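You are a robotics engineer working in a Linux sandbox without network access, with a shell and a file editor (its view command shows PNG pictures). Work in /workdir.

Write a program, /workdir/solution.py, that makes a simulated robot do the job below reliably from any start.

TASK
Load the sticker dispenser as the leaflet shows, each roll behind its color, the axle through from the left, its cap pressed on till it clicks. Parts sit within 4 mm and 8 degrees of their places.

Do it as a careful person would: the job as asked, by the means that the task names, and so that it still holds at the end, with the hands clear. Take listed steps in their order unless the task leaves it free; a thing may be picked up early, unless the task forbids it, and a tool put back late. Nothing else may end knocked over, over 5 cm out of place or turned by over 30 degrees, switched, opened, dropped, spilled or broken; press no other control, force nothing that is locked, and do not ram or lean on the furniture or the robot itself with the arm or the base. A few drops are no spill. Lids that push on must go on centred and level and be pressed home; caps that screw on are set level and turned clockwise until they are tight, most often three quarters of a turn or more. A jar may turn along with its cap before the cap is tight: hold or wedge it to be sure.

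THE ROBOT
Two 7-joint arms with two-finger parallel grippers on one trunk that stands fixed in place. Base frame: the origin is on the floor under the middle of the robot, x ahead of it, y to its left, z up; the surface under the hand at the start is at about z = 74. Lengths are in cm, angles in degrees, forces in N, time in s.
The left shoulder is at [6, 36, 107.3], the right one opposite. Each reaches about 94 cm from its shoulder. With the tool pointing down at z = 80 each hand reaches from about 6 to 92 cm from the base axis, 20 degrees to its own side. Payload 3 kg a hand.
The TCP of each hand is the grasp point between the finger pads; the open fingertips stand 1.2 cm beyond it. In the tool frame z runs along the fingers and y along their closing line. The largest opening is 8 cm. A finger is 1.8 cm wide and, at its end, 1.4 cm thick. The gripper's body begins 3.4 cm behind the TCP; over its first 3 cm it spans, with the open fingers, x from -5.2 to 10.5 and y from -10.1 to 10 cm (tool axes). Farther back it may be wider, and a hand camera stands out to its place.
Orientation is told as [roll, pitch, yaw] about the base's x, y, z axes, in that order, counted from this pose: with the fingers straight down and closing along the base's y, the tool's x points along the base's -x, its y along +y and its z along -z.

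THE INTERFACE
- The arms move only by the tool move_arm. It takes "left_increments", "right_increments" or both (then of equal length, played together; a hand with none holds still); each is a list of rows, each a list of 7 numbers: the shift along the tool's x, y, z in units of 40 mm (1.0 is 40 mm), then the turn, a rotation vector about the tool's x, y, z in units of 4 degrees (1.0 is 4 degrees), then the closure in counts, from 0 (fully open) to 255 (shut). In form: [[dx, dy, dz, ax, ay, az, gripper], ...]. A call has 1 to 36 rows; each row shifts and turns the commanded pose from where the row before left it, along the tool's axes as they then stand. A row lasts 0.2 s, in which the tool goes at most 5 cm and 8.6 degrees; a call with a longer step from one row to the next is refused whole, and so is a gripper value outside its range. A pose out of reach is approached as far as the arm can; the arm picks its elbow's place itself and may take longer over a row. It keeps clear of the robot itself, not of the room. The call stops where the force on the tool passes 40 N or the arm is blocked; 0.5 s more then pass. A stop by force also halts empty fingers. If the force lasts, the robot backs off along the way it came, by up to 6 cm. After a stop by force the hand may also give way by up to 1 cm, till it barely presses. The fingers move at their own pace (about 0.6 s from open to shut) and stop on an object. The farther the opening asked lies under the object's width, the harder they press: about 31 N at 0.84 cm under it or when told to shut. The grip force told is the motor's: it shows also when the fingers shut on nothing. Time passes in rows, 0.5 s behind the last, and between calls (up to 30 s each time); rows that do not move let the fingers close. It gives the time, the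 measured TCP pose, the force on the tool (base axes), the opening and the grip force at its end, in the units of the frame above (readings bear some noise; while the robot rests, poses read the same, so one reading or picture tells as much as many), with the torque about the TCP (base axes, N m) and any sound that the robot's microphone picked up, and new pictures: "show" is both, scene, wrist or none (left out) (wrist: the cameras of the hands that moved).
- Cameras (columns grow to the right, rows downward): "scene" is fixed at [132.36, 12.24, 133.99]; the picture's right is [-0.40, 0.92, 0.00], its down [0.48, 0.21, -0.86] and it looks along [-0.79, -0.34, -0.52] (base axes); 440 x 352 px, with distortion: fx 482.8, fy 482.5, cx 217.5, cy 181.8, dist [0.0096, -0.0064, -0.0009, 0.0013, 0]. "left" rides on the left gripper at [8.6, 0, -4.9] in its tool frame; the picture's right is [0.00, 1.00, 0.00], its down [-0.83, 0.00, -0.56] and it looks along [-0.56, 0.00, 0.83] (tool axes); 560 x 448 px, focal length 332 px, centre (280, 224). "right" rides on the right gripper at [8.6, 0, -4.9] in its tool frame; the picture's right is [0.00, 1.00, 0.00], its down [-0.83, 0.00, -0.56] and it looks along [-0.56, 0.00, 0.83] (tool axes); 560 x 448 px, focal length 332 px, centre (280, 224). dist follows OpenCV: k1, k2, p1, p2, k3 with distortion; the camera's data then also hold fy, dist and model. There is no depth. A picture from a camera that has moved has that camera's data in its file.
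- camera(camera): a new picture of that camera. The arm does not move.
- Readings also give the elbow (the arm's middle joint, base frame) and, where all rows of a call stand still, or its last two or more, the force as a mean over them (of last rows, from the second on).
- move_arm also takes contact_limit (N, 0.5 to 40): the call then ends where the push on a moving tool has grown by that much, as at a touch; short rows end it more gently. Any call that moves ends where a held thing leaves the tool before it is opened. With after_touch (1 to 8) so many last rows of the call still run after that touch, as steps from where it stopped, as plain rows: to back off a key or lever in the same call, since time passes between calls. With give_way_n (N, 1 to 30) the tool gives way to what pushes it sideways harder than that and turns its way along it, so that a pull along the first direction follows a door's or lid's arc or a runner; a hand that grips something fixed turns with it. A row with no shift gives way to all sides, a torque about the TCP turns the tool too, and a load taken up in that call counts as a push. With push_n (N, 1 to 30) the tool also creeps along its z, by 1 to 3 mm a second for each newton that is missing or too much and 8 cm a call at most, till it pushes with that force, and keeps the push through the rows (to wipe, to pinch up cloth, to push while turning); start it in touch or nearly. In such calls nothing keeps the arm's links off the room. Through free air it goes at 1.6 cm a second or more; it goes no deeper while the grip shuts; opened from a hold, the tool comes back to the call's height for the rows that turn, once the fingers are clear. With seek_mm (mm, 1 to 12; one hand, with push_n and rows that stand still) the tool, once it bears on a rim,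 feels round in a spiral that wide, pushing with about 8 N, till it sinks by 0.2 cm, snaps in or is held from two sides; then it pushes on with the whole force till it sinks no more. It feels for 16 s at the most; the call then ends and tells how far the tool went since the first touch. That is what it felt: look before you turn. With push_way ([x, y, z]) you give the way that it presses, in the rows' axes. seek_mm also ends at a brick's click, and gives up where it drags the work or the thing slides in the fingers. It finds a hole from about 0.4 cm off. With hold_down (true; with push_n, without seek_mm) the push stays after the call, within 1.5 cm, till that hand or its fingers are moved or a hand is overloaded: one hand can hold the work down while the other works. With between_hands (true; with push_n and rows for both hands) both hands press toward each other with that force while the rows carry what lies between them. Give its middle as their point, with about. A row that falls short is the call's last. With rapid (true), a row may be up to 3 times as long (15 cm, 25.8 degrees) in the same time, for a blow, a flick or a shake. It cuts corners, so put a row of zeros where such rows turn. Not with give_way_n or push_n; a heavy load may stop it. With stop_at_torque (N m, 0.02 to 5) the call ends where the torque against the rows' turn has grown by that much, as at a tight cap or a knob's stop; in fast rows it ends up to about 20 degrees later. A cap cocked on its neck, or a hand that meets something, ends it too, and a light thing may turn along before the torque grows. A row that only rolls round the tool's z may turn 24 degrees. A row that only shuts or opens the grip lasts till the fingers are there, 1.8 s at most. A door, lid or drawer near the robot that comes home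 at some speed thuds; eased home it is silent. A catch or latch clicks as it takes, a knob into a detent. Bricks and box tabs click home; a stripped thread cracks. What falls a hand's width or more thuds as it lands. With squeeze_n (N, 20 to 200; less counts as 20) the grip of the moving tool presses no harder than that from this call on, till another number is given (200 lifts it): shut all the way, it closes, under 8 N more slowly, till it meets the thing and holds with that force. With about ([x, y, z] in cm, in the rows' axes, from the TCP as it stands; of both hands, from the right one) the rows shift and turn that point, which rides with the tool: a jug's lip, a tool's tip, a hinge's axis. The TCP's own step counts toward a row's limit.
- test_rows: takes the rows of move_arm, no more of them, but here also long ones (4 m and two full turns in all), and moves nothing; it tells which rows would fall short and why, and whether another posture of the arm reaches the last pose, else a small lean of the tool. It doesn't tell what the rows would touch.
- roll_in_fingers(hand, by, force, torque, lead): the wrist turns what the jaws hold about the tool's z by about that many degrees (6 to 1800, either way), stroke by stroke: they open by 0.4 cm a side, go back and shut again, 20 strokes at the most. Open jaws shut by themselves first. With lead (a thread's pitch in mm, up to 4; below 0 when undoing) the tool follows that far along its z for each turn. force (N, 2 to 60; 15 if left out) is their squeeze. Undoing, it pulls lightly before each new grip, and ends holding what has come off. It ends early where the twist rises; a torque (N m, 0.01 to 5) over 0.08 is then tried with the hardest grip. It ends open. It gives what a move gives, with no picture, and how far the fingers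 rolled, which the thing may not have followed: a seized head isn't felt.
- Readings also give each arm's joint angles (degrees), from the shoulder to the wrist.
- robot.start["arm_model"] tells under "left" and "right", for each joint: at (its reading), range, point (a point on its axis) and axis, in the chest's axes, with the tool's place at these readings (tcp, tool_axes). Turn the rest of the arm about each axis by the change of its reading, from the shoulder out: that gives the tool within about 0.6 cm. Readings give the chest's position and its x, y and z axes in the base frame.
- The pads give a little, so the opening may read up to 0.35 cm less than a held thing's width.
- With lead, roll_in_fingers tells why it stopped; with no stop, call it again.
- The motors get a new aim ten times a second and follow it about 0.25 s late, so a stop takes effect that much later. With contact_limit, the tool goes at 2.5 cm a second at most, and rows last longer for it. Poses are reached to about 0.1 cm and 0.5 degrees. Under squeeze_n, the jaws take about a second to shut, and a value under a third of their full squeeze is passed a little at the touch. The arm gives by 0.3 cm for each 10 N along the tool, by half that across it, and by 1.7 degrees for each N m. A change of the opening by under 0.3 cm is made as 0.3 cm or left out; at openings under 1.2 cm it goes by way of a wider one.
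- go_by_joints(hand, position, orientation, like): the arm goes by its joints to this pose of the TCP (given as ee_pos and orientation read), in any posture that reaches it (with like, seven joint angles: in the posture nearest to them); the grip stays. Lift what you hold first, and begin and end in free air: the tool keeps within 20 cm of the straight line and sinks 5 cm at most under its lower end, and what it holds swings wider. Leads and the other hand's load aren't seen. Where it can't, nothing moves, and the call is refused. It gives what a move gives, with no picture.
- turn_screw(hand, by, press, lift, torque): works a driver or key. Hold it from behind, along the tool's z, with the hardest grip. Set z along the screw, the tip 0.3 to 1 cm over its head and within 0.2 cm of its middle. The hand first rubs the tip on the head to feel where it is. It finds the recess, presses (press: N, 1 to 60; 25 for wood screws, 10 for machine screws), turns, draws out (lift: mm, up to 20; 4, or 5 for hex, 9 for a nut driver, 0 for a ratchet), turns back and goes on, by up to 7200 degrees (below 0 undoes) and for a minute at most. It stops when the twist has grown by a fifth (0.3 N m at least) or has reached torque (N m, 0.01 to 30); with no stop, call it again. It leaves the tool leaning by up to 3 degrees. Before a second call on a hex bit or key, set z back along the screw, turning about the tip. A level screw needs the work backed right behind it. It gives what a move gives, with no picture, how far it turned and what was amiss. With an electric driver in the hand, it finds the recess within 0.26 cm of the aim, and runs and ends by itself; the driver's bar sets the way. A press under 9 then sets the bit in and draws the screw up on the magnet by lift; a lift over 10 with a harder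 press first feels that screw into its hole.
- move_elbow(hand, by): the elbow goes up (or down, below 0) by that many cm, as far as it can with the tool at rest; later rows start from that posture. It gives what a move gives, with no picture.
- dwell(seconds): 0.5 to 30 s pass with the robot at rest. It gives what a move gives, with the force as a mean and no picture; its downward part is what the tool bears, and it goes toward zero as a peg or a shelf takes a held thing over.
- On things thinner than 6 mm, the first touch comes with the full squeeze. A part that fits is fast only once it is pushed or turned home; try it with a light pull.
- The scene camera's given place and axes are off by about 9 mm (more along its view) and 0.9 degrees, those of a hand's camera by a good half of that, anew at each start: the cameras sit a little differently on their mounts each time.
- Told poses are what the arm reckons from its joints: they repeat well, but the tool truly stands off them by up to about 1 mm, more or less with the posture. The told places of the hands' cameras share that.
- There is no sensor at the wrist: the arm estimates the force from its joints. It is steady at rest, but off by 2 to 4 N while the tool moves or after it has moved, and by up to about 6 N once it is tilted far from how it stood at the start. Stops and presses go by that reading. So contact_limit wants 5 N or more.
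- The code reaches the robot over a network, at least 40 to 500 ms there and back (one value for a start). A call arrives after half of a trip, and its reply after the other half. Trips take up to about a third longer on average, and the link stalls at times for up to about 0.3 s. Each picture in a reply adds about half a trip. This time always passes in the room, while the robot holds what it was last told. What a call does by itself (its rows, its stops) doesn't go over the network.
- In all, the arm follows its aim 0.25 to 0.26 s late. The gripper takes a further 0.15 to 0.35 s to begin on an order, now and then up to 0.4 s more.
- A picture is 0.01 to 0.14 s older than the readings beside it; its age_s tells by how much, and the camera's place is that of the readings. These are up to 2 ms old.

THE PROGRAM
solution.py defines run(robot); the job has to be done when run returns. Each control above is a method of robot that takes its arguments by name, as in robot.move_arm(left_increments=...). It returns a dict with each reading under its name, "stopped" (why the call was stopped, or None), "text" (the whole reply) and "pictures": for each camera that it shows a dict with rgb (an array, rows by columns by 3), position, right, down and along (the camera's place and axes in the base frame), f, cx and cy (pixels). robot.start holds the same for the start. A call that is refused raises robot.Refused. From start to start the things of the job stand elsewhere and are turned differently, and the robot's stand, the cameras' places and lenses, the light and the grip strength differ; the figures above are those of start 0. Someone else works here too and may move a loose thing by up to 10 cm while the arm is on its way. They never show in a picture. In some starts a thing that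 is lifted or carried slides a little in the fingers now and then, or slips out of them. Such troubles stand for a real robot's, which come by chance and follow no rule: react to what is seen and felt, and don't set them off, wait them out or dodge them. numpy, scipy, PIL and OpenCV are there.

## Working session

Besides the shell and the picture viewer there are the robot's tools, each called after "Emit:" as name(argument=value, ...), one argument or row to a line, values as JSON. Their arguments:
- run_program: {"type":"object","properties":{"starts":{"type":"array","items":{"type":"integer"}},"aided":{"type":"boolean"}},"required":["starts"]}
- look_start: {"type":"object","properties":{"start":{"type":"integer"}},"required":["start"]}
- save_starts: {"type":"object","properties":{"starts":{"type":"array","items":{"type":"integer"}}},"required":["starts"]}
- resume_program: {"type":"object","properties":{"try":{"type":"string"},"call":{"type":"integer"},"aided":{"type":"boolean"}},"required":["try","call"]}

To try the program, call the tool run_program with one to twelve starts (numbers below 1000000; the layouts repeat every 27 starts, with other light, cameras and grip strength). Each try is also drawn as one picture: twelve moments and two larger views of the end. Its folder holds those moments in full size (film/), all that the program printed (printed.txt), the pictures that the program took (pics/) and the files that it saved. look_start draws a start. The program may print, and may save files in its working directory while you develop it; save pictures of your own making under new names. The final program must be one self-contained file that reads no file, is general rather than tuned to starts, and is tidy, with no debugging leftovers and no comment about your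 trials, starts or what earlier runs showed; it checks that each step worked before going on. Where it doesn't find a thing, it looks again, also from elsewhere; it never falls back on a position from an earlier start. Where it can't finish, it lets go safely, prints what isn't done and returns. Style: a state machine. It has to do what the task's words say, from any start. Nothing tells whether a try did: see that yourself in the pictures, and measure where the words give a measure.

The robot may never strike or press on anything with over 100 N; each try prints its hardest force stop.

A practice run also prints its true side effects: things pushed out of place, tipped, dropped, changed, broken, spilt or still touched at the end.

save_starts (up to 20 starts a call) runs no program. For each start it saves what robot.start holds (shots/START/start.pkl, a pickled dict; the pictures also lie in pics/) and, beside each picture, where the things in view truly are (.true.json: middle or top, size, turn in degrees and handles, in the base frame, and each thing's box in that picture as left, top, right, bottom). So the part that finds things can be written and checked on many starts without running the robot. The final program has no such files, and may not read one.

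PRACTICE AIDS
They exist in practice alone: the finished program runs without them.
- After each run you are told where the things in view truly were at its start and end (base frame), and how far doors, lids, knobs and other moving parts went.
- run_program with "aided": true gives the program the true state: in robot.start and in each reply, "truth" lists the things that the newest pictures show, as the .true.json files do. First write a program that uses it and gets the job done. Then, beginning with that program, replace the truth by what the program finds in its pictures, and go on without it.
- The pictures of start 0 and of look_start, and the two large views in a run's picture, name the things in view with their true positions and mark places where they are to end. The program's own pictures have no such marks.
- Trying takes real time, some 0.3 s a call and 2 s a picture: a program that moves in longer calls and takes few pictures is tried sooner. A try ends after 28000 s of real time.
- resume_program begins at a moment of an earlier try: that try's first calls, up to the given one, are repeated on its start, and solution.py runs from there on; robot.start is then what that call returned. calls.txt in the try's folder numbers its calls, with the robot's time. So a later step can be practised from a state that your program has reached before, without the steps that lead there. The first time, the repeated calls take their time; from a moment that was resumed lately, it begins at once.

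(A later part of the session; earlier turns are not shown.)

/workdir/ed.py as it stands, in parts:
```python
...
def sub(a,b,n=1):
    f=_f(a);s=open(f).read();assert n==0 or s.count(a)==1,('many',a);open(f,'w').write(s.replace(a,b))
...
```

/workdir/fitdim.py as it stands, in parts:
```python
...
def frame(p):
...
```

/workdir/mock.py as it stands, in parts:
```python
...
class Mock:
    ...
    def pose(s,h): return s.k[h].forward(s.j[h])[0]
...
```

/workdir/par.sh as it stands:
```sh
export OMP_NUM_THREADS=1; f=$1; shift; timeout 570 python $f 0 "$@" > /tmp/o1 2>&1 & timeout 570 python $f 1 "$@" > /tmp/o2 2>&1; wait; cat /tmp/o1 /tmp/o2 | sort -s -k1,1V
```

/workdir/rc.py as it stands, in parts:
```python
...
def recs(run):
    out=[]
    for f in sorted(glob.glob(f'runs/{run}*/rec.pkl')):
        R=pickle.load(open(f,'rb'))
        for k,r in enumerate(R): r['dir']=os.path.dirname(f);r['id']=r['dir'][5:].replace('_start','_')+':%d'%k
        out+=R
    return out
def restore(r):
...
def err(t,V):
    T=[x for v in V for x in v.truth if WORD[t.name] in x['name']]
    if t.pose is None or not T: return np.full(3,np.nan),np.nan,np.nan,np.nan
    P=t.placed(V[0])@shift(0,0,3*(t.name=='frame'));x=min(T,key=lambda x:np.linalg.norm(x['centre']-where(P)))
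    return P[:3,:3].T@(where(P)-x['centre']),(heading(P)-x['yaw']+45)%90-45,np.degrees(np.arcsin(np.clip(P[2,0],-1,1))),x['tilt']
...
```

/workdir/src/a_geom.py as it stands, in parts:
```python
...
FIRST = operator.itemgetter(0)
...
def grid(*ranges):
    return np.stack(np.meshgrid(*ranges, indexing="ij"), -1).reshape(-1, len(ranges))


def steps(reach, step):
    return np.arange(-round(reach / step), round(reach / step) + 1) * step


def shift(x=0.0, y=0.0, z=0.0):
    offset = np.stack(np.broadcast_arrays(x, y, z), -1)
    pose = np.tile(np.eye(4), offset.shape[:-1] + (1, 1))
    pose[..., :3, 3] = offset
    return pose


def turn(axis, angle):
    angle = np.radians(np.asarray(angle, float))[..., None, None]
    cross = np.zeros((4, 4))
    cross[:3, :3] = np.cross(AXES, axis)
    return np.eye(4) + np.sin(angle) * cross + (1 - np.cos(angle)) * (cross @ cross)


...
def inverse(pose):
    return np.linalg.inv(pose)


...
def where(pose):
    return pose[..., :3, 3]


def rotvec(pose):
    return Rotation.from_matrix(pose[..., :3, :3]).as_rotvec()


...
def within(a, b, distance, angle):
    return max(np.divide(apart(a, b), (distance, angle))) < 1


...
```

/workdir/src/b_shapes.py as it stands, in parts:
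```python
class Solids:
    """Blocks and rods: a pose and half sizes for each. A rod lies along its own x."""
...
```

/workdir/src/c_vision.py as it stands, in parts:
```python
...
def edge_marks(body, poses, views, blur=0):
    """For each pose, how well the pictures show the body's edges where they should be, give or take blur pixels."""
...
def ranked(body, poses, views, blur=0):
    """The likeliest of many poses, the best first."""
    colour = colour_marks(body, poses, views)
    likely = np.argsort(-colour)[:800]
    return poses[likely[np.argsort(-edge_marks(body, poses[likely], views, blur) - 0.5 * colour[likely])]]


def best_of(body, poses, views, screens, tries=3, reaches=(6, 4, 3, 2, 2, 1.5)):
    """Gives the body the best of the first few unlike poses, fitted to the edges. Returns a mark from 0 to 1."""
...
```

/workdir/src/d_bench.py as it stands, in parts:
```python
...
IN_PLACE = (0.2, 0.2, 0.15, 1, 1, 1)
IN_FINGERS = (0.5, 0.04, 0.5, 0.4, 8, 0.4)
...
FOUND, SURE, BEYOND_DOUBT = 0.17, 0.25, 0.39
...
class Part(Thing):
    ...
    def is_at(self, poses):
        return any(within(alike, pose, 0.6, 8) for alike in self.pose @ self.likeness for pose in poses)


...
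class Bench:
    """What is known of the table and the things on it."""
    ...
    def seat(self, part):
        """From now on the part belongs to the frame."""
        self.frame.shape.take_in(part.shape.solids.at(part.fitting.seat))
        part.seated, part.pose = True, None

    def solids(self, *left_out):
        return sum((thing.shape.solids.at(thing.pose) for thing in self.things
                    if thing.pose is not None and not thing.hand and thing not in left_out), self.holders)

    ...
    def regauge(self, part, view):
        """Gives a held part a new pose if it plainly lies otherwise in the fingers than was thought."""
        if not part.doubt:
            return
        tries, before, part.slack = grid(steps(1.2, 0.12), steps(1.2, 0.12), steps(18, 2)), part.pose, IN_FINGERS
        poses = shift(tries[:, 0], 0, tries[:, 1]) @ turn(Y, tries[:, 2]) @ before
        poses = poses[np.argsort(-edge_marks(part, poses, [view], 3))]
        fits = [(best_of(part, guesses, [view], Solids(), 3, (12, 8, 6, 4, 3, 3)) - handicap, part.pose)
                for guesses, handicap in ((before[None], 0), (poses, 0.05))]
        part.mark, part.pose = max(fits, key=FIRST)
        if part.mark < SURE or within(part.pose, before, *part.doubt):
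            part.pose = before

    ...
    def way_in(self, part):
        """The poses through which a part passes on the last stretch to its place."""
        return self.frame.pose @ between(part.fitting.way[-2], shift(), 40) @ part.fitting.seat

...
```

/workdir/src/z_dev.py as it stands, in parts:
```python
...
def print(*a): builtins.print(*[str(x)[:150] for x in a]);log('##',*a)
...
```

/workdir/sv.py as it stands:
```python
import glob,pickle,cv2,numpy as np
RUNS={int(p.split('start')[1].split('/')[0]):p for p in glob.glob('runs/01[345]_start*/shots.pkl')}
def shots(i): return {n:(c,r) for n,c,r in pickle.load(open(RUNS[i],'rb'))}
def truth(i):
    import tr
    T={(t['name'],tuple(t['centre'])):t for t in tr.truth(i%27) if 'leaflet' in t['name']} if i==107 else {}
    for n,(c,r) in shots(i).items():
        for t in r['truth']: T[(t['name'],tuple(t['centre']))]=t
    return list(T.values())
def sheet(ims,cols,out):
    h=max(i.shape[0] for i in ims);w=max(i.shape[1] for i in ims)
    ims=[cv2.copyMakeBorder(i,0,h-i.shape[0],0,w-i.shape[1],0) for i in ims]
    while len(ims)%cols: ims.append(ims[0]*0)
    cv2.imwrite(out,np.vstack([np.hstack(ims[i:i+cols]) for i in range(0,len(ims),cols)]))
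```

View /workdir/v/a.png

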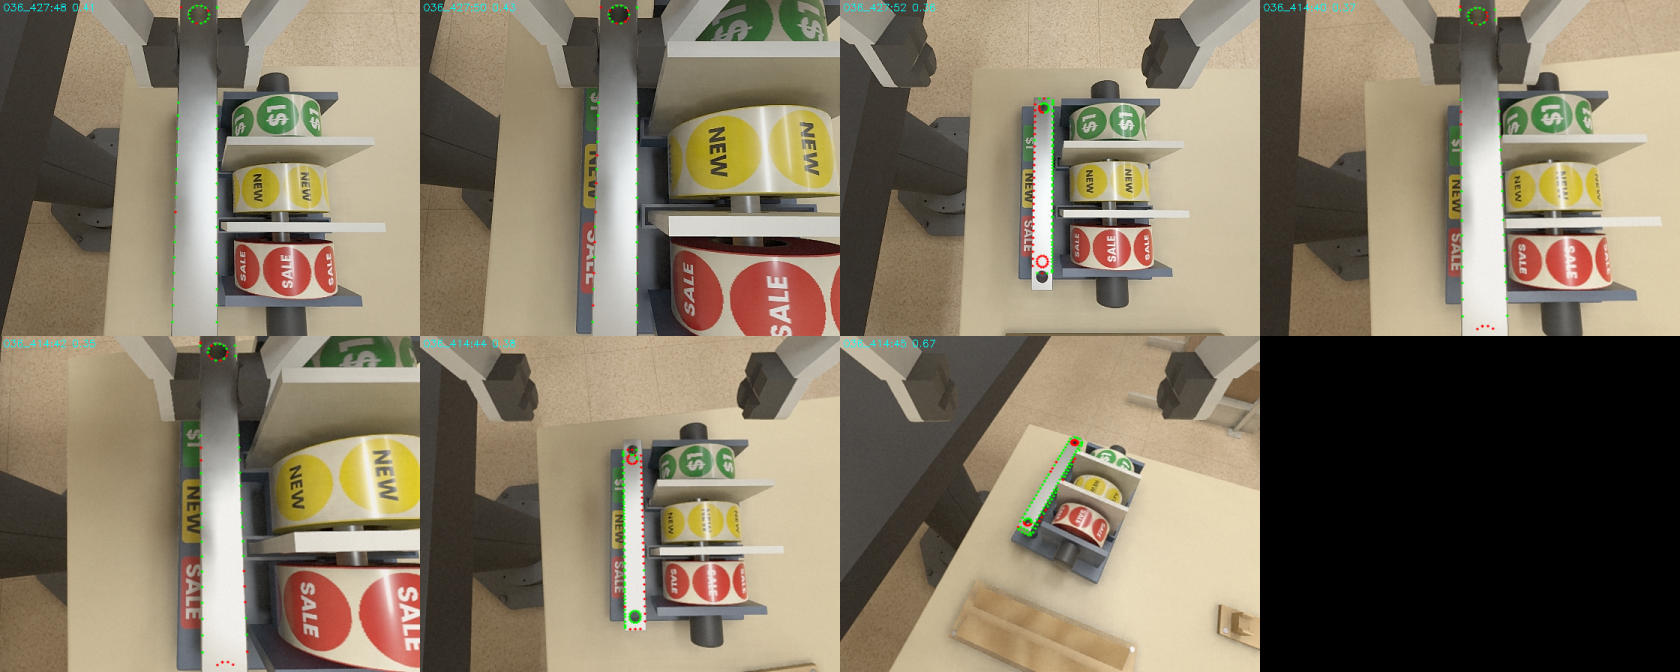

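```bash
cd /workdir && cat dv.py | head -30 && ls runs | sed 's/_start.*//' | uniq -c | tr '\n' ';' && cat > t47.py <<'E'
from rc import *
half=int(sys.argv[1]);word=sys.argv[2]
R=[r for run in ('025','033','034','036','030','029') for r in recs(run) if r['state'] in('carry','insert') and word in r['name'] and r['views'][0]['truth']]
TIGHT=(0.03,0.04,0.03,0.4,0.3,0.4)
for r in R[half::2]:
    B,p,V=restore(r);v=V[0];before=p.pose;e0=err(p,V);out=[]
    if np.isnan(e0[0][0]): continue
    hold=inverse(before)
    for reach,ang,slack in((0,0,TIGHT),(0,18,TIGHT),(0,0,IN_FINGERS),(1.2,18,IN_FINGERS)):
        tries=grid(steps(reach,0.12),steps(reach,0.12),steps(ang,2 if reach else 1));p.slack=slack
        poses=shift(tries[:,0],0,tries[:,1])@turn(Y,tries[:,2])@before
        poses=poses[np.argsort(-edge_marks(p,poses,[v],3))]
        m=best_of(p,poses,[v],Solids(),3,(12,8,6,4,3,3));e=err(p,V)
        out.append('%.2f[%5.2f %5.2f %4.1f]'%(m,e[0][0],e[0][2],e[2]))
    print(r['id'],r['state'][:2],'x%.0f'%abs(hold[0,3]),'[%5.2f %5.2f %4.1f/%s]'%(e0[0][0],e0[0][2],e0[2],e0[3]),*out)
E
sh par.sh t47.py bar > /tmp/b47; wc -l /tmp/b47; grep x4 /tmp/b47; grep x0 /tmp/b47 | awk 'NR%4==0'
```

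```text
import sv,pickle,cv2,time
from sv import sheet
for f in ('a_geom','b_shapes','c_vision','d_bench','e_plan'): exec(open(f'src/{f}.py').read())
np.set_printoptions(suppress=True,precision=2,linewidth=200)
class H:
    def __init__(s): s.mount=Body(None,MOUNT,[.5]*3+[.5]*3,s); s.table_colour=None;s.load=None
NAMES=['right0','right1','right2','left0','left1','left2']
def load(i,names=NAMES):
    S=sv.shots(i);hs={'left':H(),'right':H()}
    return hs,[View(hs[S[n][0]],S[n][1]['pictures'][S[n][0]],8.0) for n in names]
def tposes(i):
    T=sv.truth(i);g=lambda w:[t for t in T if w in t['name']];o={}
    P=lambda t,yaw:shift(*t['centre'])@turn(Z,yaw)
    t=g('frame')[0];o['frame']=shift(0,0,-3)@P(t,t['yaw'])
    for k,t in enumerate(sorted(g('plate'),key=lambda t:t['centre'][0]+t['centre'][1])): o[f'plate{k}']=P(t,t['yaw'])
    u=g('plate')[0]['yaw']
    for c in ('green','yellow','red'): o[c]=P(g(c)[0],u)
    o['axle']=P(g('dispenser axle')[0],u)
    o['cap']=P(g('cap')[0],0)@ALONG_Z
    t=g('bar')[0];o['bar']=P(t,t['yaw'])
    t=(g('leaflet')+[dict(centre=[104.,3.,0],yaw=-92,foot_top_z=[74.])])[0];o['leaflet']=shift(*t['centre'][:2],t['foot_top_z'][0])@turn(Z,t['yaw'])@shift(0,-9.65,0)
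    return o
def draw(v,items,sc=2,crop=True,screens=None,pad=14):
    im=(255*v.rgb[...,::-1]**.7).astype(np.uint8);pts=[]
    for shape,pose,scr in items:
        _,px,nr,seen=v.edges(shape,pose,scr)
        if seen.sum()<1: continue
        off,w=v.nearest_edges(px[seen],nr[seen],2);pts+=list(zip(px[seen],off,w))
    if not pts: return np.zeros((10,10,3),np.uint8)
    a=np.array([p[0] for p in pts]);lo=np.maximum(a.min(0)-pad,0).astype(int) if crop else np.zeros(2,int);hi=(a.max(0)+pad).astype(int) if crop else v.size
      1 003;      1 004;      1 005;      1 006;      1 007;      1 008;      1 009;      1 010;      1 011;      1 012;     12 013;      8 014;      7 015;      2 016;      3 017;      6 018;      4 019;      8 020;      1 021;      6 022;      8 023;     12 025;      1 026;      1 027;      8 028;      6 029;      6 030;      5 031;      8 032;     12 033;     12 034;      1 035;     12 036;92 /tmp/b47
033_405:40 ca x4 [ 0.01 -0.01  0.1/0] 0.37[ 0.06  0.01  0.5] 0.40[ 0.07 -0.21  3.0] 0.40[ 0.06 -0.12  2.2] 0.40[ 0.13 -0.14  1.6]
033_405:42 in x4 [ 0.18 -0.23  0.0/1] 0.40[ 0.20 -0.21  0.2] 0.40[ 0.20 -0.21  0.2] 0.40[ 0.20 -0.19 -0.0] 0.41[ 0.21 -0.20  0.0]
033_409:44 ca x4 [ 0.02 -0.08  0.2/0] 0.36[ 0.05 -0.04  0.6] 0.34[ 0.03  0.11 -1.0] 0.38[ 0.23 -0.09 -0.0] 0.39[ 0.27 -0.11 -0.2]
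033_409:46 in x4 [ 0.23 -0.17  0.1/0] 0.37[ 0.23 -0.16  0.1] 0.36[ 0.23 -0.23  0.8] 0.38[ 0.14 -0.03 -0.5] 0.38[ 0.12 -0.03 -0.4]
036_414:40 ca x4 [ 0.03 -0.05 -0.1/0] 0.36[-0.00 -0.03 -0.4] 0.36[-0.00 -0.03 -0.4] 0.37[-0.27 -0.34 -0.9] 0.28[-1.11 -0.35 -0.8]
036_414:42 in x4 [-0.25 -0.24  0.1/0] 0.36[-0.28 -0.24 -0.2] 0.34[-0.27 -0.17  0.7] 0.35[-0.47 -0.36  0.6] 0.35[-0.49 -0.37  0.8]
036_417:40 ca x4 [ 0.08  0.08  0.1/1] 0.39[ 0.06  0.09 -0.2] 0.39[ 0.05  0.01 -1.0] 0.39[-0.23 -0.15 -0.5] 0.40[-0.26 -0.17 -0.5]
036_417:42 in x4 [-0.21 -0.15  0.1/0] 0.39[-0.21 -0.13 -0.0] 0.39[-0.21 -0.13 -0.0] 0.39[-0.13 -0.08 -0.1] 0.40[-0.10 -0.07 -0.2]
036_427:48 ca x4 [ 0.04  0.06 -0.1/3] 0.33[-0.03  0.09 -0.7] 0.40[-0.08 -0.30 -5.1] 0.41[-0.34 -0.42 -3.1] 0.31[-1.06 -0.42 -3.8]
036_427:50 in x4 [-0.30 -0.36  0.1/0] 0.40[-0.32 -0.36 -0.0] 0.42[-0.31 -0.19  1.6] 0.43[-0.27 -0.23  0.8] 0.34[-0.73 -0.14 -1.6]
025_150:40 in x0 [ 0.03  0.06  0.3/1] 0.45[-0.08  0.08  0.7] 0.36[ 0.07  0.02  3.9] 0.46[-0.11 -0.03  1.2] 0.45[-0.10 -0.01  1.1]
025_152:42 in x0 [-0.01 -0.12  0.1/179] 0.42[-0.01 -0.12  0.1] 0.41[ 0.02 -0.14  0.8] 0.42[-0.01 -0.11 -0.0] 0.42[-0.00 -0.10 -0.1]
025_154:42 ca x0 [-0.14 -0.12 -0.2/1] 0.52[-0.19 -0.08  0.3] 0.47[-0.14 -0.10  1.3] 0.52[-0.17 -0.06  0.4] 0.52[-0.17 -0.06  0.4]
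025_156:38 ca x0 [-0.26 -0.12  0.3/1] 0.43[-0.21 -0.14  0.2] 0.43[-0.21 -0.14  0.2] 0.45[-0.18 -0.21  1.3] 0.45[-0.18 -0.24  1.5]
025_158:50 ca x0 [-0.06  0.06 -0.1/0] 0.45[ 0.02  0.03 -0.0] 0.45[ 0.02  0.03 -0.0] 0.49[ 0.08 -0.13 -0.3] 0.49[ 0.10 -0.18 -0.7]
025_160:38 ca x0 [-0.23 -0.13 -0.1/1] 0.43[-0.19 -0.10  0.1] 0.41[-0.22 -0.09 -0.7] 0.45[-0.16 -0.07  0.4] 0.45[-0.16 -0.07  0.4]
033_401:40 ca x0 [-0.06 -0.09  0.0/0] 0.50[-0.02 -0.06 -0.3] 0.44[-0.11 -0.13 -2.4] 0.50[-0.03 -0.07 -0.6] 0.50[-0.03 -0.07 -0.6]
033_403:40 ca x0 [-0.18 -0.14 -0.1/0] 0.44[-0.17 -0.10  0.3] 0.45[-0.15 -0.13  0.9] 0.45[-0.15 -0.09  0.7] 0.45[-0.15 -0.09  0.7]
033_407:40 ca x0 [-0.10 -0.06 -0.1/0] 0.51[ 0.02 -0.03 -0.4] 0.38[-0.10 -0.07 -2.7] 0.52[ 0.06 -0.07 -0.1] 0.52[ 0.06 -0.07 -0.1]
033_410:40 ca x0 [-0.18 -0.19  0.3/0] 0.46[-0.17 -0.15  0.7] 0.48[-0.15 -0.17  1.3] 0.48[-0.15 -0.15  1.3] 0.48[-0.15 -0.15  1.3]
034_412:40 ca x0 [-0.17 -0.26  0.0/0] 0.44[-0.05 -0.22 -0.5] 0.32[-0.06 -0.23  3.7] 0.45[-0.05 -0.18 -0.6] 0.45[-0.05 -0.18 -0.6]
034_415:45 ca x0 [ 0.12 -0.07 -0.1/0] 0.41[-0.03 -0.00  0.6] 0.33[-0.05 -0.00 -1.3] 0.41[-0.03  0.02  0.6] 0.41[-0.03  0.03  0.6]
034_418:42 ca x0 [-0.10 -0.10 -0.3/0] 0.47[-0.02 -0.02 -1.2] 0.39[-0.17 -0.12 -4.0] 0.48[-0.03  0.02 -1.1] 0.48[-0.03  0.02 -1.1]
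034_420:40 ca x0 [-0.05 -0.07  0.2/0] 0.49[ 0.02 -0.02 -0.5] 0.44[-0.07 -0.09 -2.6] 0.49[ 0.01 -0.03 -0.9] 0.49[ 0.01 -0.03 -0.9]
034_422:40 ca x0 [ 0.05 -0.06  0.1/0] 0.48[-0.00 -0.03  0.6] 0.42[ 0.10 -0.09  2.7] 0.48[ 0.01 -0.04  0.9] 0.48[ 0.01 -0.04  0.9]
036_416:40 ca x0 [ 0.07  0.15 -0.2/0] 0.53[ 0.10  0.09 -0.6] 0.49[ 0.05  0.15 -1.4] 0.54[ 0.14  0.03 -0.3] 0.54[ 0.14  0.03 -0.3]
036_424:40 ca x0 [ 0.10 -0.07  0.0/0] 0.47[-0.02  0.01  0.5] 0.37[ 0.16 -0.08  3.9] 0.49[-0.03  0.06  0.2] 0.49[-0.03  0.06  0.2]
036_426:40 ca x0 [ 0.09 -0.05  0.0/0] 0.48[ 0.12 -0.01 -0.1] 0.46[ 0.09 -0.03 -0.9] 0.50[ 0.11  0.04 -0.1] 0.49[ 0.10  0.01 -0.4]
036_429:40 ca x0 [ 0.10 -0.06 -0.1/0] 0.45[-0.02  0.00  0.7] 0.35[ 0.16 -0.07  3.7] 0.46[-0.03  0.01  0.7] 0.46[-0.03  0.01  0.7]
036_431:44 ca x0 [ 0.18 -0.04  0.4/0] 0.47[ 0.12 -0.03  0.7] 0.36[-0.08  0.05 -3.5] 0.45[ 0.11 -0.12  1.3] 0.45[ 0.11 -0.12  1.3]
```

```bash
cd /workdir && cat ed.py && cat > t48.py <<'E'
from rc import *
half=int(sys.argv[1]);word=sys.argv[2]
R=[r for run in ('025','033','034','036') for r in recs(run) if r['state'] in('carry',) and word in r['name'] and r['views'][0]['truth']]
R=[r for k,r in enumerate(R) if k%int(sys.argv[3])==0 or (word=='bar' and abs(inverse(r['things'][9][0])[0,3])>2)]
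AS=(0.05,0.04,0.05,0.4,8,0.4)
def new(self,part,view):
    tries, before = grid(steps(1.2, 0.12), steps(1.2, 0.12), steps(18, 2)), part.pose
    poses = shift(tries[:, 0], 0, tries[:, 1]) @ turn(Y, tries[:, 2]) @ before
    poses = np.r_[[before],poses[np.argsort(-edge_marks(part, poses, [view], 3))]]
    fits=[]
    for part.slack,count,handicap in ((AS,1,0),(IN_FINGERS,4,0.05)):
        fits.append((best_of(part, poses, [view], Solids(), count, (12, 8, 6, 4, 3, 3)) - handicap, part.pose))
    part.mark, part.pose = max(fits, key=FIRST)
    if part.mark < SURE or within(part.pose, before, *part.doubt):
        part.pose = before
for r in R[half::2]:
    B,p,V=restore(r);v=V[0];before=p.pose;hold=inverse(before)
    for nm,f in(('old',Bench.regauge),('new',new)):
        out=[]
        for S in(shift(),shift(0,0,-.5),shift(.5),shift(-.5),turn(Y,6),turn(Y,-6),shift(0.3,0,-1)@turn(Y,4)):
            p.pose=S@before;f(B,p,v);d=hold@p.pose
            out.append('[%4.1f %4.1f %2.0f]'%(d[0,3],d[2,3],np.degrees(rotvec(d)[1])))
        print(r['id'],nm,'x%.0f'%abs(hold[0,3]),*out)
E
sh par.sh t48.py bar 8 | sed 's/-0\.0/ 0.0/g; s/ 0\.0/   ./g'
```

```text
import glob
def _f(a):
    fs=[f for f in sorted(glob.glob('src/*.py')) if a in open(f).read()];assert len(fs)==1,(fs,a);return fs[0]
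def sub(a,b,n=1):
    f=_f(a);s=open(f).read();assert n==0 or s.count(a)==1,('many',a);open(f,'w').write(s.replace(a,b))
def cut(a,z,b):
    f=_f(a);s=open(f).read();assert s.count(a)==1,('many',a);i=s.index(a);j=s.index(z,i+1) if z else len(s);open(f,'w').write(s[:i]+b+s[j:])
025_149:42 old x0 [   .    .  0] [ 0.2 -0.1  2] [ 0.2 -0.1  2] [ 0.2 -0.1  2] [ 0.2 -0.1  2] [ 0.2 -0.1  2] [ 0.2 -0.1  2]
025_149:42 new x0 [   .    .  0] [ 0.2 -0.1  2] [ 0.2 -0.1  2] [ 0.2 -0.1  2] [ 0.1    .  2] [ 0.2 -0.1  2] [ 0.2 -0.1  2]
025_155:37 old x0 [   .    .  0] [   . -0.2 -2] [   . -0.2 -2] [   . -0.2 -2] [   . -0.2 -2] [   . -0.2 -2] [   .    . -1]
025_155:37 new x0 [   .    .  0] [   . -0.2 -2] [   . -0.2 -2] [   . -0.2 -2] [   .    . -1] [   .    . -1] [   .    . -1]
033_402:42 old x0 [   .    .  0] [-0.1    .  1] [-0.1  0.1  0] [-0.1  0.1  0] [-0.1  0.1  1] [-0.1  0.1  0] [-0.1  0.1  1]
033_402:42 new x0 [   .    .  0] [-0.1    .  1] [ 0.1  0.8 -12] [ 0.1  0.9 -12] [-0.1    .  1] [-0.1  0.1  0] [-0.1  0.1  1]
033_405:40 old x4 [   .    . -0] [ 0.1 -0.1 -1] [-1.0  0.2 -10] [ 0.5 -0.2 -0] [-0.1  0.5  2] [ 0.2 -0.3 -2] [ 0.2  0.7 -0]
033_405:40 new x4 [   .    . -0] [ 0.1 -0.1 -1] [-1.0  0.2 -10] [ 0.5 -0.2 -0] [-0.1  0.5  2] [ 0.2 -0.4 -6] [ 1.0    . -5]
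033_409:44 old x4 [   .    .  0] [ 0.3    .  0] [ 0.3    .  0] [ 0.5 -0.1  0] [ 0.2  0.2  3] [ 0.2    .  0] [ 0.3    .  0]
033_409:44 new x4 [   .    .  0] [ 0.2    .  0] [ 0.3    .  0] [ 0.5 -0.1  0] [ 0.3    .  0] [ 0.2 -0.3 -3] [ 0.3    .  0]
033_411:42 old x0 [   .    .  0] [-0.1    . -1] [-0.1    . -1] [-0.1    . -1] [-0.1    . -1] [-0.1    . -1] [-0.1    . -1]
033_411:42 new x0 [   .    .  0] [-0.1    . -1] [-0.1    . -1] [-0.1    . -1] [   .    . -1] [-0.1    . -1] [-0.1    . -1]
034_421:40 old x0 [   .    .  0] [ 0.1  0.1  0] [ 0.1  0.1  0] [ 0.1  0.1  0] [ 0.1  0.1  0] [ 0.1  0.1  0] [ 0.1  0.1  0]
034_421:40 new x0 [   .    .  0] [ 0.1  0.1  0] [ 0.1  0.1  0] [ 0.1  0.1  0] [ 0.1  0.1  0] [ 0.1  0.1  0] [ 0.1  0.1  0]
036_414:40 old x4 [-0.3 -0.3  1] [-0.9 -0.2  2] [ 0.2 -0.3  1] [-0.5 -0.2  0] [ 0.2 -0.3  1] [-0.3 -0.3  1] [   .  1.3 -4]
036_414:40 new x4 [   .    .  0] [-0.2  0.5  0] [ 0.5  0.2  0] [-0.5 -0.2  0] [ 0.2 -0.3  1] [-0.2 -0.3  3] [   .  1.3 -4]
036_417:40 old x4 [-0.3 -0.2  1] [-0.3 -0.2  1] [-0.3 -0.2  1] [-0.5 -0.1 -0] [-0.3 -0.2  1] [-0.3 -0.3  1] [-0.3 -0.2  1]
036_417:40 new x4 [   .    . -0] [-0.3 -0.2  1] [-0.3 -0.2  1] [-0.5 -0.1 -0] [-0.3 -0.2  1] [-0.2 -0.3  3] [-0.3 -0.2  1]
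036_425:40 old x0 [   .    .  0] [   .    . -1] [   .    . -1] [   .    . -1] [   .    . -1] [   .    . -1] [   .  0.1 -1]
036_425:40 new x0 [   .    .  0] [-0.1    . -1] [   .    . -1] [   .    . -1] [   .    . -2] [-0.1    . -1] [   .    . -1]
036_427:48 old x4 [-0.4 -0.5  3] [-1.0 -0.4  4] [-0.4 -0.5  4] [-0.5 -0.2  0] [ 0.1 -0.5  3] [-0.2 -0.4  6] [-0.4 -0.5  3]
036_427:48 new x4 [-0.4 -0.5  3] [-1.1 -0.4  4] [-0.4 -0.5  4] [-0.5 -0.2  0] [ 0.1 -0.5  3] [-0.2 -0.4  6] [-0.4 -0.5  3]
```

```bash
cd /workdir && grep -H "## SLID" runs/0{25,29,30,33,34,36}*/log.txt | sed 's/runs.//; s/.log.txt:## SLID//; s/  */ /g' | cut -c1-170
cat > q.py <<'E'
from ed import *
sub('''        """Gives a held part a new pose if it plainly lies otherwise in the fingers than was thought."""
        if not part.doubt:
            return
''','''        """Gives a held part a new pose if it plainly lies otherwise in the fingers than was thought.

        A part that is held by its end reaches out of the picture, which then tells too little.
        """
        if not part.doubt or np.linalg.norm(where(part.pose)) > 3.5:
            return
''')
E
python q.py
cat > t49.py <<'E'
from rc import *
half=int(sys.argv[1]);word=sys.argv[2]
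R=[r for run in ('025','033','034','036','029','030','031') for r in recs(run) if r['state']=='verify' and word in r['name'] and r.get('slack')==IN_PLACE]
for r in R[half::2*int(sys.argv[3])]:
    B,p,V=restore(r);v=V[0];seat=B.frame.pose@p.fitting.seat;scr=B.solids(p)
    p.pose=seat;e0=err(p,V)[0]
    p.slack=IN_PLACE;m=best_of(p,ranked(p,seat@shift(steps(.4,.2)),[v]),[v],scr,2,(7,5,3,2,2,2));d=where(inverse(seat)@p.pose)
    W=B.way_in(p);W=W[np.linalg.norm(where(W)-where(seat),axis=1)>0.7][::2]
    riv=(W[:,None,None]@shift(steps(.6,.2))[:,None]@turn(Y,steps(8,4))).reshape(-1,4,4)
    m2=best_of(p,ranked(p,riv,[v]),[v],scr,2,(7,5,3,2,2,2));d2=where(inverse(seat)@p.pose)
    print(r['id'],p.name[:7],'%.2f'%(m-m2),'%.2f'%m,d.round(1),'%.2f'%m2,d2.round(1),int(p.is_at([seat])),'true',e0.round(1))
E
sh par.sh t49.py bar 1 > /tmp/b49; wc -l /tmp/b49; grep -v '] 1 true' /tmp/b49 | sort -k4,4g | head -14; echo; sort -k5,5g /tmp/b49 | head -8
```

```text
025_start151 guide bar
025_start152 guide bar
025_start153 guide bar
025_start153 guide bar
025_start153 guide bar
033_start405 guide bar 0.26 1 err [ 0.21 0.1 -0.18] yaw -0.4 tilt 1.0/0 PRIOR err [ 0.01 0.08 -0.01] yaw -0.2 tilt 0.1/0
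033_start409 guide bar 0.22 0 err [ 0.23 0.14 -0.08] yaw -0.4 tilt -0.1/0 PRIOR err [ 0.02 0.12 -0.08] yaw -0.3 tilt 0.2/0
036_start414 guide bar 0.42 1 err [-0.27 0.06 -0.34] yaw 0.1 tilt -0.9/0 PRIOR err [ 0.03 0.03 -0.05] yaw -0.0 tilt -0.1/0
036_start417 guide bar 0.39 1 err [-0.23 -0.05 -0.15] yaw 0.1 tilt -0.5/1 PRIOR err [ 0.08 -0.05 0.08] yaw 0.1 tilt 0.1/1
036_start427 guide bar 0.61 3 err [-0.34 -0.02 -0.42] yaw -0.4 tilt -3.1/3 PRIOR err [ 0.04 -0. 0.06] yaw -0.3 tilt -0.1/3
47 /tmp/b49
036_427:52 guide b -0.16 0.36 [-0.3 -0.   0.1] 0.53 [ 0.4 -0.   1.5] 0 true [-0.4 -0.  -1.7]
036_414:44 guide b -0.13 0.38 [ 0.6 -0.1  0.5] 0.51 [ 0.4 -0.1  1.6] 0 true [-0.4  0.1 -1.7]
036_429:44 guide b 0.03 0.44 [ 0.1 -0.   0.1] 0.41 [ 0.3 -0.   0.7] 0 true [-0.  0. -0.]
033_403:44 guide b 0.06 0.51 [ 0.1  0.1 -0. ] 0.45 [0.4 0.1 1. ] 0 true [-0.2  0.  -0. ]
034_419:44 guide b 0.06 0.42 [ 0. -0. -0.] 0.36 [ 0.2 -0.   0.7] 0 true [-0.1  0.1 -0. ]
036_417:44 guide b 0.06 0.42 [ 0.  -0.  -0.1] 0.36 [ 0.  -0.1  0.5] 0 true [-0.1  0.  -0. ]
036_428:53 guide b 0.06 0.43 [-0. -0.  0.] 0.36 [-0.2 -0.   0.8] 0 true [ 0.  0. -0.]
034_433:44 guide b 0.07 0.46 [-0.1 -0.1 -0. ] 0.39 [-0.4 -0.1  0.8] 0 true [ 0.1 -0.  -0. ]
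025_151:42 guide b 0.08 0.50 [-0.  0. -0.] 0.42 [-0.3  0.1  0.5] 0 true [-0.  0.  0.]
025_154:46 guide b 0.08 0.53 [-0.   0.  -0.2] 0.45 [0.4 0.  0.8] 0 true [-0.2  0.1  0.1]
033_410:44 guide b 0.08 0.53 [ 0.1  0.1 -0.1] 0.45 [0.4 0.1 0.9] 0 true [-0.2  0.1 -0. ]
034_415:49 guide b 0.08 0.45 [-0.  0. -0.] 0.37 [ 0.3 -0.   1. ] 0 true [-0.1 -0.  -0. ]
036_430:44 guide b 0.08 0.49 [-0.  0. -0.] 0.41 [0.3 0.  0.9] 0 true [-0.1  0.1 -0. ]
025_149:46 guide b 0.09 0.50 [-0.  0. -0.] 0.41 [-0.3 -0.   0.8] 0 true [ 0.1 -0.1 -0. ]

036_427:52 guide b -0.16 0.36 [-0.3 -0.   0.1] 0.53 [ 0.4 -0.   1.5] 0 true [-0.4 -0.  -1.7]
036_414:44 guide b -0.13 0.38 [ 0.6 -0.1  0.5] 0.51 [ 0.4 -0.1  1.6] 0 true [-0.4  0.1 -1.7]
031_179:67 guide b 0.09 0.42 [0.  0.  0.1] 0.33 [-0.  -0.   0.7] 0 true [-0. -0. -0.]
034_419:44 guide b 0.06 0.42 [ 0. -0. -0.] 0.36 [ 0.2 -0.   0.7] 0 true [-0.1  0.1 -0. ]
036_417:44 guide b 0.06 0.42 [ 0.  -0.  -0.1] 0.36 [ 0.  -0.1  0.5] 0 true [-0.1  0.  -0. ]
036_425:44 guide b 0.06 0.42 [-0.  -0.1 -0. ] 0.36 [ 0.2 -0.   0.5] 1 true [ 0.1 -0.  -0. ]
036_428:53 guide b 0.06 0.43 [-0. -0.  0.] 0.36 [-0.2 -0.   0.8] 0 true [ 0.  0. -0.]
036_429:44 guide b 0.03 0.44 [ 0.1 -0.   0.1] 0.41 [ 0.3 -0.   0.7] 0 true [-0.  0. -0.]
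```

```bash
cd /workdir && for w in "plate 2" "roll 3" "axle 1" "cap 1"; do sh par.sh t49.py $w > /tmp/c49; wc -l < /tmp/c49; grep -v '] 1 true' /tmp/c49 | sed -E 's/(left|right|green|yellow|red) ?[a-z]*/\1/' | sort -k3,3g | head -7; done
```

```text
64
025_157:11 right -0.01 0.45 [-0.1 -0.   0.1] 0.46 [-0.2  0.1  0.7] 0 true [ 0.1 -0.  -0. ]
025_157:6 left 0.01 0.46 [-0.1 -0.   0.1] 0.45 [-0.3  0.1  0.9] 0 true [-0.  -0.1 -0. ]
033_400:11 right 0.01 0.43 [-0.1  0.   0.1] 0.43 [-0.2  0.1  0.7] 0 true [ 0.1 -0.1 -0. ]
036_428:10 left 0.03 0.42 [-0.1 -0.   0.1] 0.39 [-0.3  0.1  0.8] 0 true [ 0.   0.1 -0. ]
030_172:8 left 0.04 0.51 [-0.1  0.   0.1] 0.48 [-0.2 -0.1  0.7] 0 true [ 0. -0. -0.]
033_400:6 left 0.04 0.51 [-0.1 -0.   0.1] 0.46 [-0.2  0.1  0.7] 0 true [ 0. -0. -0.]
034_414:11 right 0.04 0.54 [ 0.1 -0.   0.1] 0.50 [ 0.1 -0.   0.6] 0 true [ 0.   0.1 -0. ]
56
033_402:18 green 0.03 0.37 [ 0.3 -0.   0.1] 0.34 [-0.1  0.1  1. ] 0 true [ 0.2 -0.1 -0.1]
033_410:16 green 0.06 0.26 [ 0.2 -0.   0.1] 0.20 [0.4 0.1 2.6] 0 true [-0.2  0.1 -0.1]
033_404:21 yellow 0.07 0.31 [-0.  0.  0.] 0.23 [-0.6  0.1  1.8] 0 true [-0.2 -0.   0. ]
034_412:16 green 0.08 0.39 [ 0.3 -0.1  0. ] 0.32 [-0.4  0.1  1.2] 0 true [ 0.1 -0.  -0.1]
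031_182:18 green 0.09 0.30 [ 0.1 -0.   0.1] 0.21 [-0.7  0.   2.6] 0 true [-0.2  0.1  0. ]
030_176:20 green 0.10 0.46 [-0.1 -0.1  0.1] 0.35 [-0.1  0.1  1. ] 0 true [ 0.  -0.1 -0.1]
031_180:26 red 0.10 0.33 [-0.2 -0.   0.1] 0.22 [-0.5 -0.   2.5] 0 true [ 0.1 -0.1 -0.1]
50
034_417:38 axle -0.23 0.33 [-0.6  0.  -0. ] 0.57 [-1.  -0.  -0.1] 0 true [ 1.  -0.   0.1]
036_427:35 axle -0.14 0.20 [ 0.1  0.  -0. ] 0.34 [-0.9 -0.   0. ] 0 true [0.5 0.  0.1]
034_413:31 axle -0.10 0.43 [ 0.  -0.  -0.1] 0.53 [-0.4 -0.  -0. ] 0 true [0.  0.2 0.1]
034_412:31 axle -0.06 0.42 [ 0.1  0.  -0.1] 0.48 [-0.4  0.  -0. ] 0 true [-0.  -0.   0.1]
025_158:33 axle -0.05 0.47 [-0.7 -0.  -0.1] 0.52 [-0.8 -0.  -0.1] 0 true [0.7 0.2 0.1]
025_151:30 axle -0.04 0.30 [-0.3 -0.1 -0.1] 0.34 [-1.2 -0.   0. ] 0 true [-0.1  0.1  0.1]
033_405:31 axle -0.04 0.45 [ 0.   0.  -0.1] 0.49 [-0.4 -0.  -0. ] 0 true [ 0.  -0.   0.1]
49
025_154:40 cap 0.00 0.29 [ 0.  -0.1  0. ] 0.29 [ 0.1 -0.1  0.1] 0 true [-0.2  0.2  0.2]
034_417:45 cap -0.00 0.32 [ 0.1 -0.  -0.1] 0.32 [ 0.1 -0.   0. ] 0 true [-0.3  0.1  0.1]
036_429:38 cap -0.00 0.29 [ 0.1 -0.   0.1] 0.29 [ 0.2 -0.   0.1] 0 true [-0.2  0.   0.1]
025_156:36 cap 0.04 0.33 [-0.  -0.1 -0. ] 0.29 [ 0.1  0.  -0.1] 0 true [0.  0.  0.1]
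034_418:40 cap 0.06 0.48 [ 0.   0.  -0.1] 0.42 [ 0.2  0.  -0.1] 0 true [-0.   0.   0.1]
034_412:38 cap 0.11 0.35 [-0.1 -0.1 -0.1] 0.24 [ 0.3 -0.1 -0.1] 0 true [-0.2 -0.1  0.1]
033_405:38 cap 0.20 0.49 [-0.  -0.  -0.1] 0.29 [ 0.5 -0.  -0.1] 0 true [-0.1  0.   0.1]
```

```bash
cd /workdir && for r in 034_start417 036_start427 025_start158; do echo == $r; awk '/^THREAD/{p=1} p{print} /veri axle/{exit}' runs/$r/log.txt | tail -22 | cut -c1-150; grep "HELD.*axle" runs/$r/log.txt; done
```

```text
== 034_start417
  307 mo r 663.5 [42.85, -20.89, 78.43] F [1.1, 1.4, -2.2] g 2.1   
  308 mo r 665.2 [42.85, -20.01, 78.39] F [0.9, 0.7, -1.2] g 2.1  row 4 (right hand): TOUCH, as far along as the tool got 
  309 mo r 666.5 [42.77, -20.83, 78.48] F [2.5, 2.5, -2.9] g 2.1   
  310 mo r 667.5 [42.3, -20.74, 78.42] F [2.9, -0.8, -1.7] g 2.1   
  311 mo r 668.6 [42.2, -20.8, 78.41] F [2.9, -1.5, -3.9] g 2.1   
  312 mo r 670.3 [42.22, -19.85, 78.39] F [1.5, 0.0, -2.0] g 2.1  row 5 (right hand): TOUCH, as far along as the tool got 
  313 mo r 671.5 [42.26, -20.68, 78.46] F [0.8, 2.2, -1.8] g 2.1   
  314 mo r 672.7 [42.54, -20.62, 78.45] F [1.8, 0.4, -1.3] g 2.1   
  315 mo r 673.7 [42.53, -20.61, 78.36] F [1.1, -0.1, -2.8] g 2.1   
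  316 mo r 674.7 [42.55, -20.71, 78.47] F [2.6, 0.4, -1.7] g 2.1   
  317 mo r 681.1 [42.57, -7.44, 78.44] F [1.1, -1.6, -4.2] g 2.1   
RELEASE
  318 mo r 682.5 [42.58, -7.42, 78.45] F [0.4, -1.0, -1.4] g 3.4   
  319 mo l 683.5 [42.74, 9.66, 78.67] F [-0.5, 2.0, 1.7] g 3.02   
  320 mo l 685.6 [42.65, 9.68, 87.58] F [-0.7, 1.3, -1.2] g 3.02   
  321 go l 689.7 [42.0, 30.04, 129.98] F [0.1, 0.8, 0.7] g 3.02 [8, -32, 1, 116, 0, 96, 9]  
  323 mo r 693.0 [42.54, -7.44, 87.47] F [2.1, 1.4, -1.2] g 3.4   
VERIFY
  324 mo r 694.1 [42.54, -7.45, 87.49] F [1.5, 0.9, -0.9] g 3.4   
  325 mo r 695.9 [42.54, -7.45, 87.48] F [1.5, 0.9, -0.9] g 8.0   
TRACK 37 veri frame  0.51 moved [ 0.93 -0.05 -0.  ] [ 0.  -0.  -0.2] err [ 0.07 -0.02 -0.01] yaw -0.3 tilt -0.0/0 
TRACK 38 veri axle  0.33 moved [ 0.35 -0.04 -0.  ] [-0.  -0.3 -0.2] err [ 0.37 -0.02  0.09] yaw -0.3 tilt 0.3/90 
HELD 35 carr axle 0.00 err [ 0.06 -0.04  0.74] yaw -29.7 tilt -0.1/97
== 036_start427
  244 mo l 443.2 [36.9, 15.71, 78.45] F [-2.0, -1.7, -1.0] g 2.11   
  245 mo l 445.3 [37.06, 13.59, 78.37] F [-1.7, -0.6, 0.0] g 2.11  row 7 (left hand): TOUCH, as far along as the tool got 
  246 mo l 446.4 [36.97, 14.41, 78.44] F [-2.1, -1.7, 0.4] g 2.11   
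  247 mo l 447.4 [37.01, 14.38, 78.48] F [-0.2, -1.7, -1.4] g 2.11   
  248 mo l 448.4 [37.01, 14.37, 78.41] F [-0.5, -0.3, -0.3] g 2.11   
  249 mo l 450.0 [37.09, 13.4, 78.36] F [-0.6, -2.1, -0.8] g 2.11  row 4 (left hand): TOUCH, as far along as the tool got 
  250 mo l 451.1 [37.03, 14.23, 78.48] F [-1.4, -0.9, -0.9] g 2.11   
  251 mo l 452.1 [37.03, 14.25, 78.44] F [-0.1, 0.7, 0.4] g 2.11   
  252 mo l 453.0 [36.99, 14.1, 78.4] F [-0.1, -0.2, -0.6] g 2.11   
  253 mo l 454.0 [37.05, 14.24, 78.38] F [-1.0, -0.4, 0.2] g 2.11   
  254 mo l 460.3 [38.34, 0.24, 78.54] F [1.2, -1.3, 1.6] g 2.11   
RELEASE
  255 mo l 461.7 [38.34, 0.24, 78.55] F [-0.8, -1.0, 3.1] g 3.41   
  256 mo r 462.6 [39.7, -16.13, 78.48] F [0.1, 0.0, 0.9] g 3.0   
  257 mo r 464.6 [39.7, -16.18, 87.4] F [2.2, -1.2, 0.8] g 3.0   
  258 go r 467.3 [42.03, -28.06, 130.03] F [-1.0, 1.9, -0.1] g 3.0 [12, -31, 0, 115, 0, 96, 12]  
  260 mo l 470.5 [38.31, 0.36, 87.61] F [0.2, 0.4, 0.3] g 3.41   
VERIFY
  261 mo l 471.5 [38.3, 0.34, 87.62] F [-0.1, 0.7, 0.3] g 3.41   
  262 mo l 473.0 [38.3, 0.34, 87.62] F [0.0, 0.4, 0.3] g 7.99   
TRACK 34 veri frame  0.39 moved [ 0.43  0.04 -0.  ] [0.  0.  0.2] err [ 0.14  0.08 -0.01] yaw 0.3 tilt 0.0/0 
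TRACK 35 veri axle  0.20 moved [ 0.48  0.05 -0.01] [0.  0.  0.2] err [0.55 0.04 0.09] yaw 0.3 tilt -0.0/90 
HELD 32 carr axle 0.00 err [ 0.17 -0.11  0.2 ] yaw -17.3 tilt -0.4/93
== 025_start158
```

```bash
cd /workdir && for r in 034_start417 036_start427; do echo == $r; awk '/^HELD.*axle/{p=1} p{print} /veri axle/{exit}' runs/$r/log.txt | grep -E "TOUCH|TRACK|BACK|THREAD|mo l .* g 3.0|mo r .* g 3.0|mo . .* g 2.9" | cut -c1-130; done; python rc.py 034_417:36,37,38 036_427:35
```

```text
== 034_start417
TRACK 36 carr frame  0.45 moved [ 0.15 -0.18 -0.  ] [ 0.  -0.  -0.2] err [ 0.04 -0.07 -0.01] yaw -0.1 tilt -0.0/0 
BACK_UP
  283 mo l 624.9 [42.04, 30.02, 129.98] F [-1.1, 0.9, 0.6] g 3.02   
  286 mo l 634.9 [42.62, 9.01, 78.59] F [-1.4, 1.6, 3.3] g 3.02   
  287 mo l 636.3 [42.61, 7.51, 78.61] F [-1.8, 1.3, 1.0] g 3.02   
THREAD
  292 mo r 645.2 [42.5, -20.74, 78.41] F [0.6, 0.3, -0.3] g 2.1  row 6 (right hand): TOUCH, as far along as the tool got 
  295 mo r 649.0 [42.52, -20.47, 78.32] F [0.9, -0.4, -2.1] g 2.1  row 4 (right hand): TOUCH, as far along as the tool got 
  298 mo r 653.0 [42.58, -20.33, 78.34] F [2.2, 0.5, -0.4] g 2.1  row 4 (right hand): TOUCH, as far along as the tool got 
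  303 mo r 659.2 [42.5, -20.06, 78.39] F [2.6, 1.9, -1.7] g 2.1  row 5 (right hand): TOUCH, as far along as the tool got 
  308 mo r 665.2 [42.85, -20.01, 78.39] F [0.9, 0.7, -1.2] g 2.1  row 4 (right hand): TOUCH, as far along as the tool got 
  312 mo r 670.3 [42.22, -19.85, 78.39] F [1.5, 0.0, -2.0] g 2.1  row 5 (right hand): TOUCH, as far along as the tool got 
  319 mo l 683.5 [42.74, 9.66, 78.67] F [-0.5, 2.0, 1.7] g 3.02   
  320 mo l 685.6 [42.65, 9.68, 87.58] F [-0.7, 1.3, -1.2] g 3.02   
TRACK 37 veri frame  0.51 moved [ 0.93 -0.05 -0.  ] [ 0.  -0.  -0.2] err [ 0.07 -0.02 -0.01] yaw -0.3 tilt -0.0/0 
TRACK 38 veri axle  0.33 moved [ 0.35 -0.04 -0.  ] [-0.  -0.3 -0.2] err [ 0.37 -0.02  0.09] yaw -0.3 tilt 0.3/90 
== 036_start427
TRACK 33 carr frame  0.40 moved [ 0.04  0.01 -0.  ] [0.  0.  0.4] err [ 0.11  0.01 -0.01] yaw 0.1 tilt 0.0/0 
BACK_UP
  239 mo r 429.9 [42.04, -28.0, 129.99] F [-0.8, 1.2, 1.7] g 3.0   
  242 mo r 438.3 [39.77, -16.09, 78.48] F [0.3, 1.1, 1.9] g 3.0   
  243 mo r 439.6 [39.58, -14.53, 78.42] F [1.0, -0.9, 2.3] g 3.0   
THREAD
  245 mo l 445.3 [37.06, 13.59, 78.37] F [-1.7, -0.6, 0.0] g 2.11  row 7 (left hand): TOUCH, as far along as the tool got 
  249 mo l 450.0 [37.09, 13.4, 78.36] F [-0.6, -2.1, -0.8] g 2.11  row 4 (left hand): TOUCH, as far along as the tool got 
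  256 mo r 462.6 [39.7, -16.13, 78.48] F [0.1, 0.0, 0.9] g 3.0   
  257 mo r 464.6 [39.7, -16.18, 87.4] F [2.2, -1.2, 0.8] g 3.0   
TRACK 34 veri frame  0.39 moved [ 0.43  0.04 -0.  ] [0.  0.  0.2] err [ 0.14  0.08 -0.01] yaw 0.3 tilt 0.0/0 
TRACK 35 veri axle  0.20 moved [ 0.48  0.05 -0.01] [0.  0.  0.2] err [0.55 0.04 0.09] yaw 0.3 tilt -0.0/90 
```

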